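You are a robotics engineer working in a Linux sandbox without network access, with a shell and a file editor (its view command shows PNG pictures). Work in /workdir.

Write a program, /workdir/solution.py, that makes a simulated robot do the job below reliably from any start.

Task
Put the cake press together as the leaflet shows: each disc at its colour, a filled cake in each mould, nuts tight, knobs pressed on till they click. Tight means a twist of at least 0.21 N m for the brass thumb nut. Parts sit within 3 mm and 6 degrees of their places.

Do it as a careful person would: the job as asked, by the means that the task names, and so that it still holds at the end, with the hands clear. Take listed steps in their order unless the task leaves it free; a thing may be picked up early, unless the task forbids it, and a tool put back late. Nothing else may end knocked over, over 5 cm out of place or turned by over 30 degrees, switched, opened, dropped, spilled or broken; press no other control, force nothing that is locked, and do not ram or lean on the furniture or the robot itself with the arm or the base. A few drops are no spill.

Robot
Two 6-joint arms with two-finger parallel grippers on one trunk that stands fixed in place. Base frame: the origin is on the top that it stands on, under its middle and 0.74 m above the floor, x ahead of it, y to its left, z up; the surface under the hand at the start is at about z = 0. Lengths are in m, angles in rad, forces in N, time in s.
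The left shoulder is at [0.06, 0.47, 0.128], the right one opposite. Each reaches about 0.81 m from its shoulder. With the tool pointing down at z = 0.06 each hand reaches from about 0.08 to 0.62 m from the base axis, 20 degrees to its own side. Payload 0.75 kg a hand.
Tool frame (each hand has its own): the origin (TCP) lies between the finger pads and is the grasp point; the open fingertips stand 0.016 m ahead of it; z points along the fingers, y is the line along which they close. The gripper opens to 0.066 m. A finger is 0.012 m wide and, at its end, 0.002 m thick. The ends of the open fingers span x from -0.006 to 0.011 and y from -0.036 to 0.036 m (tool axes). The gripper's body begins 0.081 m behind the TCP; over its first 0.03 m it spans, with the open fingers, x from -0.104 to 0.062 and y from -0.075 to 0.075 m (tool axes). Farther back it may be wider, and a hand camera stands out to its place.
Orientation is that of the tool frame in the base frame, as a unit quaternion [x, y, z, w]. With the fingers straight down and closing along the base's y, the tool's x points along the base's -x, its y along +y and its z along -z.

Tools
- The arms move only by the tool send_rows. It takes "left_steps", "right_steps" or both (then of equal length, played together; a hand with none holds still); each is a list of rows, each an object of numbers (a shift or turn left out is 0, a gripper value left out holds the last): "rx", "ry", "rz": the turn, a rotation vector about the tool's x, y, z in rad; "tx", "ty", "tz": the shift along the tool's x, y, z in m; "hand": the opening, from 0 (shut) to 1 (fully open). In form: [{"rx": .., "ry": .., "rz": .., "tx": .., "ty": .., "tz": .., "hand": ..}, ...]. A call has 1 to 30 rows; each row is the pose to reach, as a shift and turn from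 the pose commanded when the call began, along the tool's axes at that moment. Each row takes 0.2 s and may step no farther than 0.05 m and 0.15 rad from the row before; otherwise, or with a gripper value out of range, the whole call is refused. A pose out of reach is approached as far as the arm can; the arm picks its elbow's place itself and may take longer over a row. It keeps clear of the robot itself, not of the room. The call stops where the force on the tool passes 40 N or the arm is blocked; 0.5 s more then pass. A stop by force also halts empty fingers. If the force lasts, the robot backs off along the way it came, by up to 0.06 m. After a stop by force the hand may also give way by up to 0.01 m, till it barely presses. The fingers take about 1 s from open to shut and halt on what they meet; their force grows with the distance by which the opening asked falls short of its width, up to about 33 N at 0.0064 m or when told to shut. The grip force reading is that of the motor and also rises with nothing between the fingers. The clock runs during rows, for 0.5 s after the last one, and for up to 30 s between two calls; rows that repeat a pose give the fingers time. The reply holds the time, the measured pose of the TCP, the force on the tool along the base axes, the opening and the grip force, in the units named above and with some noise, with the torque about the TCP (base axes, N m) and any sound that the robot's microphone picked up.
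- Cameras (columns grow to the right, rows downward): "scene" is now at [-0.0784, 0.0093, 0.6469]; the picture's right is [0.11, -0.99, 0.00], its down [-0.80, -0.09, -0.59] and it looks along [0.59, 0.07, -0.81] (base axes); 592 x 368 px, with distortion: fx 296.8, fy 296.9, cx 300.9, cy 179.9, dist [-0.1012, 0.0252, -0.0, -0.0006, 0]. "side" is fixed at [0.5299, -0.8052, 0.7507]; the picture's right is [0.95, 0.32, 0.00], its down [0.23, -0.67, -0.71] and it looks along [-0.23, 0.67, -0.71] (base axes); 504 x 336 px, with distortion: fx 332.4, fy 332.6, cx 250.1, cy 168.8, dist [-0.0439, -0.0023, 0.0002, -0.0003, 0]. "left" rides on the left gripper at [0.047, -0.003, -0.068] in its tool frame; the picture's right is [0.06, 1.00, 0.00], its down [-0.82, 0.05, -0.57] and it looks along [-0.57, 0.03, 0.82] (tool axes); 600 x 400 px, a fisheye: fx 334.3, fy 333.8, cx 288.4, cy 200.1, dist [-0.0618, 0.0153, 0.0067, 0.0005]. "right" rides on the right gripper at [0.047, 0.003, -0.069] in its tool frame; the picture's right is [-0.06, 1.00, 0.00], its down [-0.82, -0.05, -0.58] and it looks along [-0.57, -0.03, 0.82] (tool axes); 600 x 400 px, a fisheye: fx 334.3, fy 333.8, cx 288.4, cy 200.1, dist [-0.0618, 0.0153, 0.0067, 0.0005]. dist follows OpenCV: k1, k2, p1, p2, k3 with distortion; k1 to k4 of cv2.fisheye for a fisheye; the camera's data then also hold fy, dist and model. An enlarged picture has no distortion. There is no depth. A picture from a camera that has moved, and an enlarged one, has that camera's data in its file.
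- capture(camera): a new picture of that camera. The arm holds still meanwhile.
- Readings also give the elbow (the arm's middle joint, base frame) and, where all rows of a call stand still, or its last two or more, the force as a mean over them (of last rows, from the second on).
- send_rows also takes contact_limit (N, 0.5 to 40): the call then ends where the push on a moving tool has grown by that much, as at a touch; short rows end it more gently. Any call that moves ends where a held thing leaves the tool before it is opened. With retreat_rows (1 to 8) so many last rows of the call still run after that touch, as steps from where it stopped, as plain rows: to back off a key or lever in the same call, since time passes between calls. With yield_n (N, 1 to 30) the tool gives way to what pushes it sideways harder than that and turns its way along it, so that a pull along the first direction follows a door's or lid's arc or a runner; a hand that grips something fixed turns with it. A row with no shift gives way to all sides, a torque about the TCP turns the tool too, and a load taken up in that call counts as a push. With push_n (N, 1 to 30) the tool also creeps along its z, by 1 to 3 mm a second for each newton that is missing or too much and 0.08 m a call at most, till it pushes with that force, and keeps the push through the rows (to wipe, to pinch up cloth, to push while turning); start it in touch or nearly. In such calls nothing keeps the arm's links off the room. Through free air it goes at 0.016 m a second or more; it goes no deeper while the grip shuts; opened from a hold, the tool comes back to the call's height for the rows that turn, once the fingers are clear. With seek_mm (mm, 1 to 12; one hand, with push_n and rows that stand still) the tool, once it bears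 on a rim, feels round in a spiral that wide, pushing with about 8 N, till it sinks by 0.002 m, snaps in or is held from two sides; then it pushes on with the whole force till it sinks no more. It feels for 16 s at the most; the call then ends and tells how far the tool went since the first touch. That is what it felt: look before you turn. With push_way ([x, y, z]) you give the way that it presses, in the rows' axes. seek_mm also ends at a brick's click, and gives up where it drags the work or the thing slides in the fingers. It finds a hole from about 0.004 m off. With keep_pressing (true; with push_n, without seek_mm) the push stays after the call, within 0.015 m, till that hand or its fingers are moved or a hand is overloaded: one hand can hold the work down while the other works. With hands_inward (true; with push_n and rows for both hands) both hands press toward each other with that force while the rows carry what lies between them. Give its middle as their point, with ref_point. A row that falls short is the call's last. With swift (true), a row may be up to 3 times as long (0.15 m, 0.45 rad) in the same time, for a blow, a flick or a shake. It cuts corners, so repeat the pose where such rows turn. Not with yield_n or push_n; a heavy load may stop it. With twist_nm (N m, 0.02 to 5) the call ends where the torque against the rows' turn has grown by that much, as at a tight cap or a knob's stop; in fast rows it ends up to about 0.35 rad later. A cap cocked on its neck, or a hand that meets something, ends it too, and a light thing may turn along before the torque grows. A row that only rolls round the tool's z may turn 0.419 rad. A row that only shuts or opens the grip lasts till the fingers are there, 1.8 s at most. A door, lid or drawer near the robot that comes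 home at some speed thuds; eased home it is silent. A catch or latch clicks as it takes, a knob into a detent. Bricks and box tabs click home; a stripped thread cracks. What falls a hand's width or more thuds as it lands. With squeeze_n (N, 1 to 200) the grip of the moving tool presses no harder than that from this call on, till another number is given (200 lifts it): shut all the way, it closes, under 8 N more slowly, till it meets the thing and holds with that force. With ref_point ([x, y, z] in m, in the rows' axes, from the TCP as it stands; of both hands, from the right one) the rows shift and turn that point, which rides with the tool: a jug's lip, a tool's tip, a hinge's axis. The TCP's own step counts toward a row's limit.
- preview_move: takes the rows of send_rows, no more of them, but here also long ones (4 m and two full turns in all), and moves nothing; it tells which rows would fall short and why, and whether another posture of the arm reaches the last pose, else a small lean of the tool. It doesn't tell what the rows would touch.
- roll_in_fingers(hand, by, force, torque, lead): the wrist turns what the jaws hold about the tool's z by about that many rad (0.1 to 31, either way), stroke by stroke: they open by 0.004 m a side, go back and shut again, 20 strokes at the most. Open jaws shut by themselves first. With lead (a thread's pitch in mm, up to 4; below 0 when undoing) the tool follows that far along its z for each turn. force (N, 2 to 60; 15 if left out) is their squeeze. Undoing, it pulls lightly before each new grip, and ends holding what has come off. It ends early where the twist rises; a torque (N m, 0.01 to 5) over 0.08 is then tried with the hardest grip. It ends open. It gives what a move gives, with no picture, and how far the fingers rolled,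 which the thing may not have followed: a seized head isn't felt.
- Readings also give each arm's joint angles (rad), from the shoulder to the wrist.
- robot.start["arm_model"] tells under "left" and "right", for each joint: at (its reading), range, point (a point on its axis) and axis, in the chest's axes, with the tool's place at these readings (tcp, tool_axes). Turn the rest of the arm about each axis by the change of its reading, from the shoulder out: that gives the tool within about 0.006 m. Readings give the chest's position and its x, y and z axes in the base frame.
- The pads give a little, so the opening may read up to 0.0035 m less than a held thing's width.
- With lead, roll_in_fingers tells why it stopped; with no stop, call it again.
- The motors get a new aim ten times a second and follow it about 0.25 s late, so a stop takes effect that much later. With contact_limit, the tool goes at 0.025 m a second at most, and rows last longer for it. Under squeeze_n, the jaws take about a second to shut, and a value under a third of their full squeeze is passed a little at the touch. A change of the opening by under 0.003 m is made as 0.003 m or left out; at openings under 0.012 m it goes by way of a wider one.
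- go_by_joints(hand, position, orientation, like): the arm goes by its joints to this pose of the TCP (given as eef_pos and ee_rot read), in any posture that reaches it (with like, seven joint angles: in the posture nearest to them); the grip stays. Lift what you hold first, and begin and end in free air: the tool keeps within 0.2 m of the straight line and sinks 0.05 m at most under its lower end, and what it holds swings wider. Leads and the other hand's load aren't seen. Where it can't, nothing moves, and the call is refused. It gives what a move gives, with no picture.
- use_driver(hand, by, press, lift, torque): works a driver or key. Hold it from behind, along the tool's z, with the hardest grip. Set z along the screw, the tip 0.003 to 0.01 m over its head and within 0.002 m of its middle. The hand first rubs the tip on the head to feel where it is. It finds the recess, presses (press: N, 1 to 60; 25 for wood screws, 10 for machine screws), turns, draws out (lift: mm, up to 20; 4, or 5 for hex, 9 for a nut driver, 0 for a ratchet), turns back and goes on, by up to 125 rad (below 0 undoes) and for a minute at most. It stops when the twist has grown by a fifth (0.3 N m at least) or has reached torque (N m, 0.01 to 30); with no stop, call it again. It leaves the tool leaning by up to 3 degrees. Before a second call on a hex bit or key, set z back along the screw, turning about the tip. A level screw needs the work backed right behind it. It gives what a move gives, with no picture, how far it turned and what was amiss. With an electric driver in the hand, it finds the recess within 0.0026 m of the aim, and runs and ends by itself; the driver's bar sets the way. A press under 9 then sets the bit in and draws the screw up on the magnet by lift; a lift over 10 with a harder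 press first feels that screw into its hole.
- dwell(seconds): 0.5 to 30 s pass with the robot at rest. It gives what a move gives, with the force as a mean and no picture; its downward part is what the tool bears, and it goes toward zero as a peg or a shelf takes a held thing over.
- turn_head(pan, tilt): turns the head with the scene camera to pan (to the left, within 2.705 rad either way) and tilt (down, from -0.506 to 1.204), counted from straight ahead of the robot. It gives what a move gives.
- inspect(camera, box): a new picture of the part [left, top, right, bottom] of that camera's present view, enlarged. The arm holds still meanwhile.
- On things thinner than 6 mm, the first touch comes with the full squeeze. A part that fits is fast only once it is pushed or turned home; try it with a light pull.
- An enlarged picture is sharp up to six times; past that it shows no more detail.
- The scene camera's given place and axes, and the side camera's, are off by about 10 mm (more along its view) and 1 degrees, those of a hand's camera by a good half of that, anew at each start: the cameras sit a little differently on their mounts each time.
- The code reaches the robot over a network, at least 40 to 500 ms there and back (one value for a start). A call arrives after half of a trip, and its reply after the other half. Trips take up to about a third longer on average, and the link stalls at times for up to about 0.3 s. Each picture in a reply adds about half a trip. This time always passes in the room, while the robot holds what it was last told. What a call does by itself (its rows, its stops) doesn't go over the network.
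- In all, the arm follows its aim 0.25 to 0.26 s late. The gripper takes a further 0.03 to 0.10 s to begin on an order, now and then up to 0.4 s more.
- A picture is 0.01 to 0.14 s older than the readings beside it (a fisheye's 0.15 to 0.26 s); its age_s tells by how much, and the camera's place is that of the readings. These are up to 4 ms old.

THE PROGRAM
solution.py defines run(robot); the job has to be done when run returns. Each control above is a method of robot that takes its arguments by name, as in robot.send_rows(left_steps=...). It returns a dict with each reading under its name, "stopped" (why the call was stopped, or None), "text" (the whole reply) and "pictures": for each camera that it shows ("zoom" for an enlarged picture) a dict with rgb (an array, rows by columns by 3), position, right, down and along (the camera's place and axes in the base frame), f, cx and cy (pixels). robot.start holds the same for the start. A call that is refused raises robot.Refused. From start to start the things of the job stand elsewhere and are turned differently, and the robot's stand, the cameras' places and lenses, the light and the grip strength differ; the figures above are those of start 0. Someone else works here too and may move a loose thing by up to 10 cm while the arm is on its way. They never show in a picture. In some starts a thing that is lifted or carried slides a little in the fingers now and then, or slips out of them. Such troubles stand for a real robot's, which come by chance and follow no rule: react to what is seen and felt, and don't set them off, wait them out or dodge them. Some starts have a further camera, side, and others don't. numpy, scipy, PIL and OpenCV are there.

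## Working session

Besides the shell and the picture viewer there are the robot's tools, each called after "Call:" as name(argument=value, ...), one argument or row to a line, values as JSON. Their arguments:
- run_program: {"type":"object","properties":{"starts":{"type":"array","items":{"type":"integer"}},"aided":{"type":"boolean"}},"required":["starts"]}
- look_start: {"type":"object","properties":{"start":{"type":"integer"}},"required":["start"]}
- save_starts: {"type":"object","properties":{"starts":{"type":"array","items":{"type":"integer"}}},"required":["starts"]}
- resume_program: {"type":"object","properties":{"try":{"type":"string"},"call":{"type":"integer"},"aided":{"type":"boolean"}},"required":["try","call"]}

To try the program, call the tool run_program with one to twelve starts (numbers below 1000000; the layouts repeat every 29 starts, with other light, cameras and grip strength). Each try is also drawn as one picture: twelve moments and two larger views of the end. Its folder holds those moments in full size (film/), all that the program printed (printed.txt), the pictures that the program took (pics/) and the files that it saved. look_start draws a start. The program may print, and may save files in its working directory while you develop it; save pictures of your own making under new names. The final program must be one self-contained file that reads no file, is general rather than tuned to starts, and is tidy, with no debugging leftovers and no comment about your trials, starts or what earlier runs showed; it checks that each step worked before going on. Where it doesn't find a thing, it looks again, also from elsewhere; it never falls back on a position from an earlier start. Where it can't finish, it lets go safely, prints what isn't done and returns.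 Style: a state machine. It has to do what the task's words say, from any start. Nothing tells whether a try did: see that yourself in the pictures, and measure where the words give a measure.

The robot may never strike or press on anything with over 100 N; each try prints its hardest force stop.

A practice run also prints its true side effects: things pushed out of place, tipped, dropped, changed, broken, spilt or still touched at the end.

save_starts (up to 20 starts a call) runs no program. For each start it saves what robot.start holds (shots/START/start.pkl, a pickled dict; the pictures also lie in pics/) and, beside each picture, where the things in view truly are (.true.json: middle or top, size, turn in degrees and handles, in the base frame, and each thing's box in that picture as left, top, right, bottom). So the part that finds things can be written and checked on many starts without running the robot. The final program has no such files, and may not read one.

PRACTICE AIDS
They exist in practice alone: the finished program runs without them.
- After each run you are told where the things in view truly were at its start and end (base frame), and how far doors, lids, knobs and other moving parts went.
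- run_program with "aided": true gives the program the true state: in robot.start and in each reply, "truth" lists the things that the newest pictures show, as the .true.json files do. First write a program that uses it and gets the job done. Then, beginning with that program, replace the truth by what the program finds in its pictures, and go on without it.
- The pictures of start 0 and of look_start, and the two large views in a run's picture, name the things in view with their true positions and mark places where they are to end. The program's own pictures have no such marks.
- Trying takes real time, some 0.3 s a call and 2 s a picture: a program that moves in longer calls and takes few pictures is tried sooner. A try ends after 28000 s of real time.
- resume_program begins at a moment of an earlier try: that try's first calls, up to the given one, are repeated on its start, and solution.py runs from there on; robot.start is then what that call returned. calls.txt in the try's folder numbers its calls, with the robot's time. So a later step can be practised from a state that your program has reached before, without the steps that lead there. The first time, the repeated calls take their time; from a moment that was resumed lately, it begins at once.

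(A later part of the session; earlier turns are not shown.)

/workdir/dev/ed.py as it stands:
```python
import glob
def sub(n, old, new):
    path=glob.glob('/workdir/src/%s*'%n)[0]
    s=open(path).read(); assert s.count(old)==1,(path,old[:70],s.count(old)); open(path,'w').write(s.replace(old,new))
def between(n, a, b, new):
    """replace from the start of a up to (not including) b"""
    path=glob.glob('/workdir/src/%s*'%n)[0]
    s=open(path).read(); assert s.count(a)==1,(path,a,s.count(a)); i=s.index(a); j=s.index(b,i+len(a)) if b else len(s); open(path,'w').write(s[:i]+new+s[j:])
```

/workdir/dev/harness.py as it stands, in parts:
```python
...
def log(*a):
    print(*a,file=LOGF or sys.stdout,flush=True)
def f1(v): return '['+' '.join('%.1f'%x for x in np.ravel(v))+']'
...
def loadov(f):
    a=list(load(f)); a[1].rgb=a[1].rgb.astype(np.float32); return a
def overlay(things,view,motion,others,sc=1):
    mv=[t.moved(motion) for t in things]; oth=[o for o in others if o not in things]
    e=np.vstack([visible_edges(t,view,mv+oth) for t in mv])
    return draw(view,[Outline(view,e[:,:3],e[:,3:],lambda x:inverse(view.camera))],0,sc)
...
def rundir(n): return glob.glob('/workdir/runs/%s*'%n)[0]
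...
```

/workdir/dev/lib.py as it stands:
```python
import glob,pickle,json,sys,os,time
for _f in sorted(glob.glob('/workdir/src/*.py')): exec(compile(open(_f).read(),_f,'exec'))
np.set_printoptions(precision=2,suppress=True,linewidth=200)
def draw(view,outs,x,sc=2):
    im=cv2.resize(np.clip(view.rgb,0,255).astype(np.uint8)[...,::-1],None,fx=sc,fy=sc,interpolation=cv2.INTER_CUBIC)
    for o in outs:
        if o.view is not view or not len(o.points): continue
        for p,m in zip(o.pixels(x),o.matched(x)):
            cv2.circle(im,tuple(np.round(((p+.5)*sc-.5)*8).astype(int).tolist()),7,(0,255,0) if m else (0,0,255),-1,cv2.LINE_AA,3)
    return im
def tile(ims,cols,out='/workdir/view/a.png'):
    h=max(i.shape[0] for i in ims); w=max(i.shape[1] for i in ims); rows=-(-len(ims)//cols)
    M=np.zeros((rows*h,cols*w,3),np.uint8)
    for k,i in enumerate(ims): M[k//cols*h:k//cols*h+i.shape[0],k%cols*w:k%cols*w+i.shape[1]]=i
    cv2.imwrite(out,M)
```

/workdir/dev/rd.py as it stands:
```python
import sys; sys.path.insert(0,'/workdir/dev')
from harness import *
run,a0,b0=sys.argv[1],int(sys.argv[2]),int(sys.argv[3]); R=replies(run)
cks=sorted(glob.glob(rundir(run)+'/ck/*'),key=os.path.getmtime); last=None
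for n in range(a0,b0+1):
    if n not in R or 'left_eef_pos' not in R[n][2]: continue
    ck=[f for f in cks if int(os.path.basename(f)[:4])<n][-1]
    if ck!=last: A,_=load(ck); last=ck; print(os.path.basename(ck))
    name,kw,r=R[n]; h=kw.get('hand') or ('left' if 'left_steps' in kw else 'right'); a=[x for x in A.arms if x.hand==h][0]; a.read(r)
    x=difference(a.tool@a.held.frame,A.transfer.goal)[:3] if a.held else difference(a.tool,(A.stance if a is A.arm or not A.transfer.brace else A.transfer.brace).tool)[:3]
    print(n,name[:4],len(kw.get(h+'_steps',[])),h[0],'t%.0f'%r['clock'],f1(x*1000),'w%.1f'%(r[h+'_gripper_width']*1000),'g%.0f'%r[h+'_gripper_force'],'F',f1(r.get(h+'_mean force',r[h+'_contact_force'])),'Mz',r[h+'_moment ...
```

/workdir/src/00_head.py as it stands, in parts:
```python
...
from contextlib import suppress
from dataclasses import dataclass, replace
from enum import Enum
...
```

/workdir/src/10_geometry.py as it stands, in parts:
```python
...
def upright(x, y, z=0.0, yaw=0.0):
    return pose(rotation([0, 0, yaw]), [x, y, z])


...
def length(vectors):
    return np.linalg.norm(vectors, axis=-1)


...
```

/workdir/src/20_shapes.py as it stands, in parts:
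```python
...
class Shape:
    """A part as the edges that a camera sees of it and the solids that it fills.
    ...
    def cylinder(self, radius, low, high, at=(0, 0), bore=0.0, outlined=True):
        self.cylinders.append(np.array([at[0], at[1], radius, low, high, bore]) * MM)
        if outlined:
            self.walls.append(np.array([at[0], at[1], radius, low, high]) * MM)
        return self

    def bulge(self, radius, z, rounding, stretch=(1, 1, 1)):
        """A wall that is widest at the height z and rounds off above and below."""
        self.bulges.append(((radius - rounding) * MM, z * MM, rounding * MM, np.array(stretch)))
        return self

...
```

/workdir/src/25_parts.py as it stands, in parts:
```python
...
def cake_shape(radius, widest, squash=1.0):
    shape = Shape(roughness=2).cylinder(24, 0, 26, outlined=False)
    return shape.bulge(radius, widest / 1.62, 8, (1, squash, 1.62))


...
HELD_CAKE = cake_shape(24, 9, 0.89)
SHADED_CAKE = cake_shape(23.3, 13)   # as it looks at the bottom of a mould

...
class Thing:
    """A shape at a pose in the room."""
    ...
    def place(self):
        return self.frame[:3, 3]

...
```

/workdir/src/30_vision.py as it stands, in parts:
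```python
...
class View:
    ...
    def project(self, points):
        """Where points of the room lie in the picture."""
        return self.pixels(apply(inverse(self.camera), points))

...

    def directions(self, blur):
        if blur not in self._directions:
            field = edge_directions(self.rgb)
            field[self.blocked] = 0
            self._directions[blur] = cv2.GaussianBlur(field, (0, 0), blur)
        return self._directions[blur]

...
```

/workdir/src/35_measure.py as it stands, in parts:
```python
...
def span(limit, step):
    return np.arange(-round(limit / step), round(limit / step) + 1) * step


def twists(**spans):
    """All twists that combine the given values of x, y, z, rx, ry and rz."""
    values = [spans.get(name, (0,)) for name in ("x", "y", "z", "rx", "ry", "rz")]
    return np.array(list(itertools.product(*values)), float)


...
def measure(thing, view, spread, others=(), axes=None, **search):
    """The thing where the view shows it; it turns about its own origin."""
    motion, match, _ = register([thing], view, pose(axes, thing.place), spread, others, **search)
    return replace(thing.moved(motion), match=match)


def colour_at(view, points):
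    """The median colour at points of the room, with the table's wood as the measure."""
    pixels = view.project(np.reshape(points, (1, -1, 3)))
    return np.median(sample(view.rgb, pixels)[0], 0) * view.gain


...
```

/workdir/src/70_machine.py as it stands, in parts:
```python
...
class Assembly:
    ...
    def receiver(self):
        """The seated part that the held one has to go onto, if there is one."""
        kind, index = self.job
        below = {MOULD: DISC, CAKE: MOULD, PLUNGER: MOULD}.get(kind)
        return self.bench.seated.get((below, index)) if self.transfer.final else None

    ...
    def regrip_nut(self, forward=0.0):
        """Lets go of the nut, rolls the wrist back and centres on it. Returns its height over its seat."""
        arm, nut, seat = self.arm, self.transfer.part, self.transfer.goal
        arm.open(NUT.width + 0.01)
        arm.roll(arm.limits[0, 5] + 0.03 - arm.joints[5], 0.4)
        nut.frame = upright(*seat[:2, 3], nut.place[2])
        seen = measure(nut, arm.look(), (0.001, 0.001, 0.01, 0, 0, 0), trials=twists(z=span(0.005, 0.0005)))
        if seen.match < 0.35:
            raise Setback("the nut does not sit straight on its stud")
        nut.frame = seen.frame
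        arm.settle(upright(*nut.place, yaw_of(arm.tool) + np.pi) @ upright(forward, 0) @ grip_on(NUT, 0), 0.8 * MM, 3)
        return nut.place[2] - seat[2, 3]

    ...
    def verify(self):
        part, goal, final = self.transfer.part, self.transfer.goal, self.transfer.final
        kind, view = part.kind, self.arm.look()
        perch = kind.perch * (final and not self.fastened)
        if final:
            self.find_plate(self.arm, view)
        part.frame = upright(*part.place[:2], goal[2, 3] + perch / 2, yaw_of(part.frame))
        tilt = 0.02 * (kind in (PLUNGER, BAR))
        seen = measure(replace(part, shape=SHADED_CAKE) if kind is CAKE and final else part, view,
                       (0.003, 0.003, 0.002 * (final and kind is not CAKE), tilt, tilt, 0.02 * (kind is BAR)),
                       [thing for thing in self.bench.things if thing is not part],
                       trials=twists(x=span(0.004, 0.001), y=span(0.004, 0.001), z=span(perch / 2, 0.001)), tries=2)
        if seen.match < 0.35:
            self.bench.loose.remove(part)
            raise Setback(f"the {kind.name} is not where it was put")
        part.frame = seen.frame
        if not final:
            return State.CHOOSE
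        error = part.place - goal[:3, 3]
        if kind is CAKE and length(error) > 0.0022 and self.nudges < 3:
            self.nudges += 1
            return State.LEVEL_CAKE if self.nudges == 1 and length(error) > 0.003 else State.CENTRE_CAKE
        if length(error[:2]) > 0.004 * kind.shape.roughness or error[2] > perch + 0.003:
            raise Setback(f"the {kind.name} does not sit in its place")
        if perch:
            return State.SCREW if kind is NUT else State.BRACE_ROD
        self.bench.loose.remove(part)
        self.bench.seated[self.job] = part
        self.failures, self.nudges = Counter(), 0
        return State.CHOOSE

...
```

```bash
cd /workdir/dev; grep "verify cake" ../runs/024_start1/log.txt; python3 - <<'EOF'
from harness import *
ims=[];ims2=[]
for run,k,tr in (('028',4,(300,-64)),('024',9,(302,94)),('024',18,(298,14)),('024',27,(299,-71))):
    things,v,pivot,spread,others,trials,blur,tries=loadov(rundir(run)+'/ov/%d.pkl'%k)
    t=replace(things[0],frame=upright(tr[0]*MM-.0008,tr[1]*MM,.03),shape=CAKE.shape)
    c=(v.project(t.place+.03*UP)*2.5).astype(int); cut=lambda im:im[max(c[1]-200,0):c[1]+200,c[0]-220:c[0]+220]
    rgb=v.rgb; v.rgb=np.log((rgb+6)/12)*100; ims.append(cut(overlay([t],v,np.eye(4),[o for o in others if o.kind is not CAKE],2.5)))
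    b=cv2.GaussianBlur(rgb,(0,0),1)+3; v.rgb=128+(b/b.mean(-1,keepdims=True)-1)*350; ims2.append(cut(draw(v,[],0,2.5)))
tile(ims+ims2,4)
EOF
```

```text
    ov9 verify cake m=0.74 [1.5 -3.8 -1.0 0.0 0.0 -0.0]
    ov18 verify cake m=0.82 [-1.1 -1.3 -0.7 0.0 -0.0 -0.0]
    ov27 verify cake m=0.87 [-1.1 -2.1 0.1 0.0 -0.0 -0.0]
```

View /workdir/view/a.png

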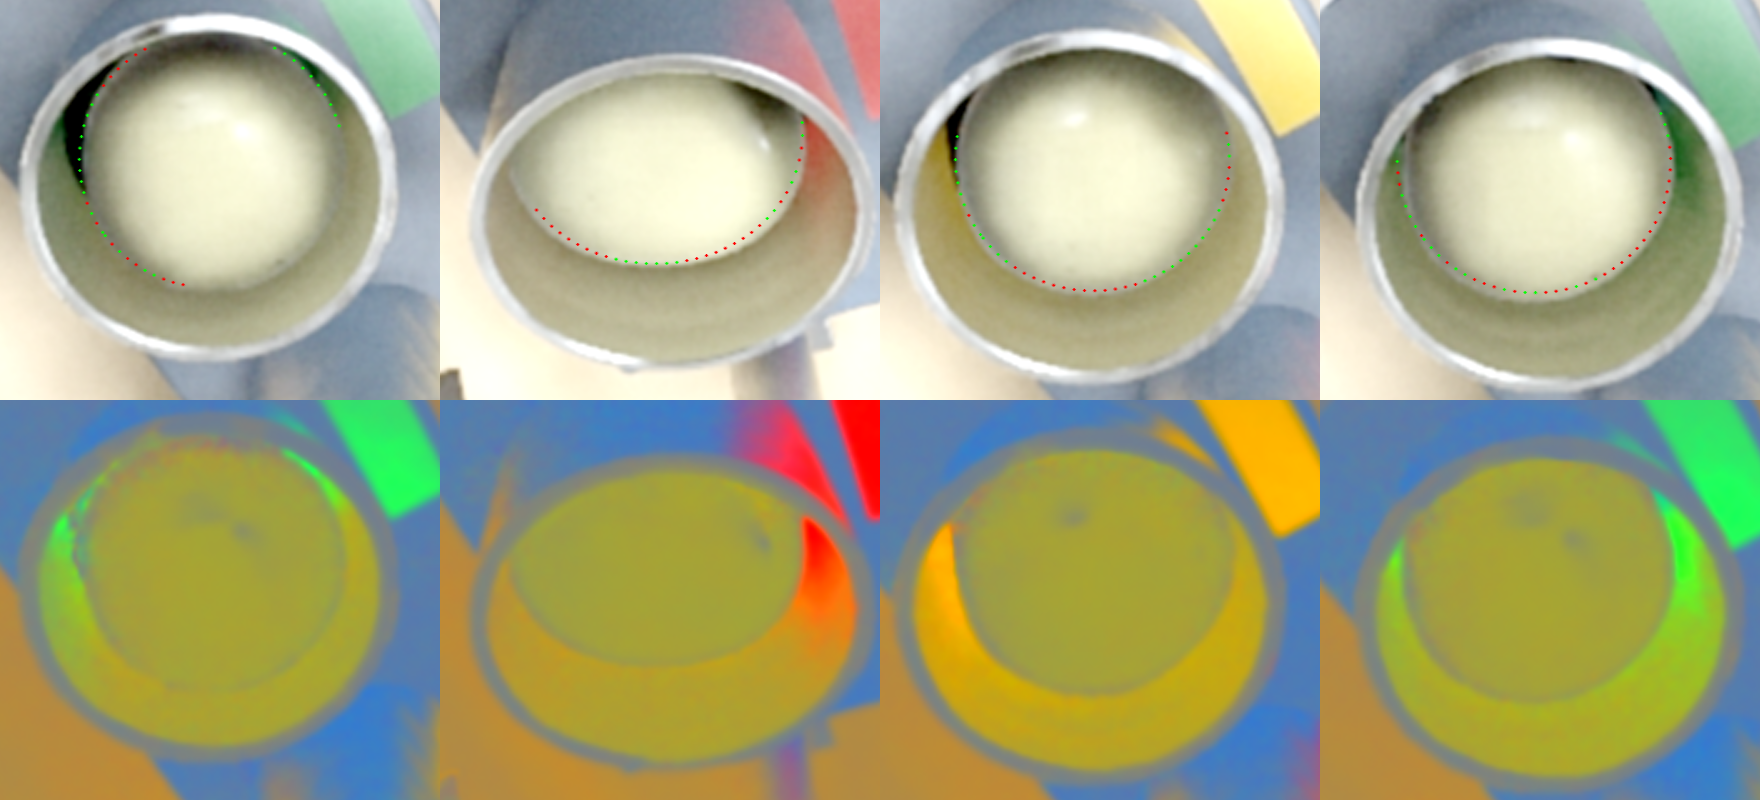

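```bash
cd /workdir/dev; cat > cake5.py <<'EOF'
from harness import *
RIM=Shape().cylinder(60,49,50,bore=27,outlined=False)
S=(('028',4,(300,-64)),('024',9,(302,94)),('024',18,(298,14)),('024',27,(299,-71)),('022_start1',86,(301,99)),('022_start1',95,(298,12)),('022_start1',109,(302,-69)))
def shape(R,r,zc,h,ro): return Shape(roughness=ro).cylinder(24,0,25,outlined=False).bulge(R,zc*r/h,r,(1,1,h/r))
for name,sh,lum in (('dome',shape(24,8,9,13,2),0),('old',shape(23.3,8,13,13,2),0),('mid',shape(23.5,8,11.5,13,2),0),('mid',shape(23.5,8,11.5,13,2),20),('mid',shape(23.5,8,11.5,13,2),50),('mid1.5',shape(23.5,8,11.5,13,1.5),20)):
    out=[]
    for run,k,tr in S:
        things,v,pivot,spread,others,trials,blur,tries=loadov(rundir(run)+'/ov/%d.pkl'%k)
        mould=min([x for x in others if x.kind is MOULD],key=lambda x:length(x.place-things[0].place))
        L=np.log(cv2.GaussianBlur(v.rgb,(0,0),.7)+6); m=L.mean(-1,keepdims=True); v.rgb=np.float32((L-m)*250+m*lum)
        t=measure(Thing(sh,upright(*mould.place[:2],.03)),v,(.003,.003,0,0,0,0),[Thing(RIM,mould.frame)],trials=twists(x=span(.004,.001),y=span(.004,.001)),tries=1)
        out.append('%.2f%s'%(t.match,f1(t.place[:2]*1000-tr+(.8,0))))
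    print(name,lum,*out)
EOF
python3 cake5.py
```

```text
dome 0 0.78[-0.1 0.3] 0.76[-0.3 1.8] 0.79[1.0 0.8] 0.89[0.7 2.1] 0.74[1.3 0.9] 0.70[0.3 1.2] 0.55[-0.4 0.2]
old 0 0.84[-0.5 -0.9] 0.73[-0.9 -0.6] 0.80[0.4 -0.5] 0.89[0.3 0.8] 0.76[0.7 -1.4] 0.69[-0.2 0.1] 0.52[-0.9 -0.9]
mid 0 0.76[-0.4 -0.4] 0.76[-0.7 0.3] 0.76[0.7 -0.0] 0.87[0.5 1.3] 0.78[0.9 -0.4] 0.69[-0.1 0.6] 0.58[-0.8 -0.4]
mid 20 0.77[-0.7 -1.4] 0.78[-0.8 0.2] 0.76[0.7 -0.0] 0.87[0.5 1.3] 0.76[0.7 -0.6] 0.69[-0.1 0.6] 0.54[-1.0 -0.7]
mid 50 0.81[-0.6 -1.1] 0.77[-0.8 0.1] 0.75[0.6 -0.1] 0.89[0.5 1.1] 0.73[0.9 -0.7] 0.71[-0.2 0.6] 0.60[-0.9 -0.7]
mid1.5 20 0.74[-0.7 -1.5] 0.80[-1.0 0.1] 0.74[0.7 -0.1] 0.80[0.5 1.2] 0.69[1.4 -0.8] 0.73[-0.3 0.6] 0.51[-1.0 -0.8]
```

```bash
cd /workdir/dev; python3 - <<'EOF'
from ed import *
sub('25','SHADED_CAKE = cake_shape(23.3, 13)   # as it looks at the bottom of a mould','SUNK_CAKE = cake_shape(23.5, 12)   # as it looks at the bottom of a mould\nMOULD_MOUTH = Shape().cylinder(60, 49, 50, bore=27, outlined=False)')
sub('30','''    def directions(self, blur):''','''    def unshaded(self):
        """The view with nothing but its hues, so that light and shade make no edges."""
        view = copy(self)
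        levels = np.log(cv2.GaussianBlur(self.rgb, (0, 0), 0.7) + 6)
        view.rgb, view._directions = 250 * (levels - levels.mean(-1, keepdims=True)), {}
        return view

    def directions(self, blur):''')
sub('00','from dataclasses','from copy import copy\nfrom dataclasses')
sub('35','''def colour_at(view, points):''','''def cake_in(mould, view):
    """The cake that lies in the mould, where the view shows it."""
    cake = Thing(SUNK_CAKE, upright(*mould.place[:2], CAKE.seat), CAKE)
    return measure(cake, view.unshaded(), (0.003, 0.003, 0, 0, 0, 0), [Thing(MOULD_MOUTH, mould.frame)],
                   trials=twists(x=span(0.004, 0.001), y=span(0.004, 0.001)))


def colour_at(view, points):''')
between('70','        seen = measure(replace(part, shape=SHADED_CAKE)','        if seen.match < 0.35:\n            self.bench.loose.remove(part)','''        if kind is CAKE and final:
            seen = cake_in(self.receiver(), view)
        else:
            spread = (0.003, 0.003, 0.002 * final, tilt, tilt, 0.02 * (kind is BAR))
            trials = twists(x=span(0.004, 0.001), y=span(0.004, 0.001), z=span(perch / 2, 0.001))
            seen = measure(part, view, spread, self.bench.things, trials=trials, tries=2)
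''')
sub('70','length(error) > 0.0022 and','length(error) > 0.002 and')
sub('70','''        self.failures, self.nudges = Counter(), 0
''','''        self.failures, self.nudges = Counter(), 0
''')
EOF
echo "024_start1 0291_VERIFY" > resume.txt
```

```text
(no output)
```

Call:
resume_program(
  try="024_start1",
  call=291,
  aided=true,
)

```text
start 1: the program ran to its end; ended at 654 s after 30 calls; force stops 0; side effects: none; picture: runs/029_start1/film.png
truly, at the start (base frame, m): red pattern disc middle [0.44, 0.087, 0.007], turned -108.0 degrees; tall ring mould middle [0.314, 0.372, 0.025], turned -97.0 degrees; filled cake middle [0.279, -0.364, 0.017], turned -85.0 degrees; plunger middle [0.428, -0.189, 0.057], turned 39.0 degrees; yellow pattern disc middle [0.459, 0.282, 0.007], turned -58.0 degrees; tall ring mould middle [0.399, 0.373, 0.025], turned 87.0 degrees; filled cake middle [0.353, -0.358, 0.017], turned -15.0 degrees; plunger middle [0.137, -0.091, 0.057], turned -99.0 degrees; green pattern disc middle [0.372, 0.281, 0.007], turned -112.0 degrees; tall ring mould middle [0.59, 0.286, 0.025], turned -105.0 degrees; filled cake middle [0.428, -0.351, 0.017], turned 55.0 degrees; plunger middle [0.539, -0.326, 0.057], turned -134.0 degrees; guide bar middle [0.208, 0.03, 0.006], turned -90.0 degrees; black knob middle [0.112, 0.168, 0.014], turned -59.0 degrees; black knob middle [0.214, 0.274, 0.014], turned -115.0 degrees; black knob middle [0.098, 0.343, 0.014], turned 29.0 degrees
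truly, at the end (base frame, m): red pattern disc middle [0.3, 0.097, 0.023], turned -108.0 degrees; tall ring mould middle [0.301, 0.096, 0.041], turned -137.0 degrees; filled cake middle [0.299, -0.069, 0.043], turned -60.0 degrees; plunger middle [0.428, -0.189, 0.057], turned 39.0 degrees; yellow pattern disc middle [0.3, 0.015, 0.023], turned -101.0 degrees; tall ring mould middle [0.3, 0.014, 0.041], turned 47.0 degrees; filled cake middle [0.302, 0.094, 0.043], turned 41.0 degrees; plunger middle [0.137, -0.091, 0.057], turned -99.0 degrees; green pattern disc middle [0.3, -0.068, 0.023], turned -164.0 degrees; tall ring mould middle [0.3, -0.069, 0.041], turned -74.0 degrees; filled cake middle [0.298, 0.014, 0.043], turned 86.0 degrees; plunger middle [0.539, -0.326, 0.057], turned -134.0 degrees; guide bar middle [0.208, 0.03, 0.006], turned -90.0 degrees; black knob middle [0.112, 0.168, 0.014], turned -59.0 degrees; black knob middle [0.214, 0.274, 0.014], turned -115.0 degrees; black knob middle [0.098, 0.343, 0.014], turned 29.0 degrees
```

```bash
cd /workdir; cut -c1-140 runs/029_start1/log.txt; cd dev; python3 rd.py 029 298 340 | cut -c1-70
```

```text
    ov1 find_plate plate m=0.89 [-0.0 -0.1 0.2 -0.0 -0.1 0.9]
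    ov2 cake_in cake m=0.89 [-0.9 -2.0 0.0 0.0 -0.0 0.0]
  VERIFY #291 t=0 cpu=0.1 part-goal [-0.9 -3.0 0.0] tilt 0.0 TRUE [-0.3 -4.1 0.0] tilt 0
  LEVEL_CAKE #292 t=615 cpu=0.0 
    ov3 find_plate plate m=0.87 [-0.2 0.2 0.3 0.2 -0.1 -1.7]
    ov4 cake_in cake m=0.89 [-0.9 -2.1 0.0 0.0 -0.0 -0.0]
  VERIFY #298 t=615 cpu=0.1 part-goal [-0.9 -3.0 0.0] tilt 0.0 TRUE [-0.3 -4.1 0.0] tilt 0
  CENTRE_CAKE #299 t=634 cpu=0.1 
    ov5 find_plate plate m=0.81 [0.4 0.2 -0.2 -0.0 -0.1 1.5]
    ov6 cake_in cake m=0.89 [-1.1 -0.9 0.0 0.0 -0.0 -0.0]
  VERIFY #309 t=634 cpu=0.1 part-goal [-1.1 -1.9 0.0] tilt 0.0 TRUE [-0.3 -2.1 0.0] tilt 0
  CENTRE_CAKE #310 t=653 cpu=0.1 
    ov7 find_plate plate m=0.82 [0.1 0.1 0.4 0.4 -0.3 -0.3]
    ov8 cake_in cake m=0.86 [-0.5 -0.7 0.0 0.0 -0.0 -0.0]
  VERIFY #320 t=653 cpu=0.1 part-goal [-0.5 -1.7 0.0] tilt 0.0 TRUE [-0.3 -2.1 0.0] tilt 0
CHOOSE #321 t=653 cpu=0.1 plunger 0 left final from [136.7 -91.3 -0.0] lean 10 cost 2.9
0292_LEVEL_CAKE.pkl
298 send 2 r t615 [0.3 0.8 24.3] w60.2 g0 F [1.6 1.6 -1.5] Mz 0.01 rol
0299_CENTRE_CAKE.pkl
300 send 2 r t617 [0.5 0.6 24.2] w66.0 g0 F [2.3 3.7 0.0] Mz -0.03 rol
301 go_b 0 r t618 [0.5 0.6 24.2] w66.0 g0 F [3.2 4.1 0.0] Mz -0.04 rol
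302 send 5 r t620 [-0.5 -1.0 18.6] w66.0 g0 F [-1.4 -2.8 -3.3] Mz 0.04
303 send 9 r t623 [0.3 -0.6 -23.3] w66.0 g0 F [-1.2 -2.9 -3.1] Mz 0.0 
304 send 4 r t625 [0.4 -0.6 -23.1] w56.9 g33 F [0.7 0.7 -0.7] Mz -0.07
305 send 4 r t626 [-0.2 -0.7 -20.5] w56.9 g33 F [1.3 3.9 -1.2] Mz 0.0 
306 send 3 r t628 [-0.4 0.7 -20.1] w56.9 g33 F [-1.9 -4.7 -3.5] Mz -0.
307 send 4 r t630 [-0.5 -0.7 -23.1] w56.9 g33 F [-0.4 1.3 -3.6] Mz 0.0
308 send 2 r t631 [-1.0 -1.0 -22.8] w66.0 g0 F [-1.9 -2.8 -3.0] Mz -0.
309 send 10 r t634 [0.8 -0.7 21.2] w66.0 g0 F [4.5 6.9 2.4] Mz -0.01 r
0310_CENTRE_CAKE.pkl
311 send 2 r t636 [0.4 -1.0 21.3] w66.0 g0 F [4.1 7.1 2.0] Mz -0.02 ro
312 go_b 0 r t637 [0.4 -1.0 21.3] w66.0 g0 F [2.6 2.7 -0.6] Mz 0.0 rol
313 send 4 r t639 [0.2 -1.4 19.0] w66.0 g0 F [1.9 3.5 -1.2] Mz -0.01 r
314 send 9 r t642 [0.6 -0.6 -24.1] w66.0 g0 F [1.2 2.3 -2.0] Mz 0.01 r
315 send 4 r t644 [0.6 -0.7 -24.0] w56.9 g33 F [3.1 4.5 -0.3] Mz -0.01
316 send 4 r t645 [0.4 0.2 -20.4] w56.9 g33 F [4.2 7.9 -0.3] Mz -0.06 
317 send 3 r t647 [1.3 1.2 -20.0] w56.9 g33 F [-2.0 -3.4 -3.6] Mz -0.0
318 send 4 r t648 [0.5 -0.6 -23.8] w56.9 g33 F [1.6 2.3 -1.0] Mz 0.0 r
319 send 2 r t650 [0.7 -0.6 -23.7] w66.0 g0 F [1.4 2.4 -1.5] Mz -0.04 
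320 send 9 r t653 [0.3 -0.6 20.2] w66.0 g0 F [5.6 9.3 3.0] Mz -0.09 ro
```

```bash
cd /workdir && wc -l src/*.py && ls dev
```

```text
   14 src/00_head.py
   76 src/10_geometry.py
  138 src/20_shapes.py
  138 src/25_parts.py
  191 src/30_vision.py
  163 src/35_measure.py
  331 src/40_arm.py
  130 src/50_bench.py
  290 src/60_plan.py
  493 src/70_machine.py
 1964 total
__pycache__
br1.py
cake1.py
cake2.py
cake3.py
cake4.py
cake5.py
cal1.pkl
cal1.py
cal2.py
cal3.py
cam004.npy
dims.pkl
dims.py
dims1.py
dims2.py
ed.py
fric1.py
fric2.py
grip1.py
grip2.py
harness.py
kin.py
lib.py
montage.py
mos1.py
oct1.pkl
oct1.py
ov.py
rd.py
resume.txt
show.py
side1.pkl
side1.py
side2.py
sum.py
sur1.py
sur1b.py
t.py
tile.py
tr.py
until.txt
wrapper.py
```

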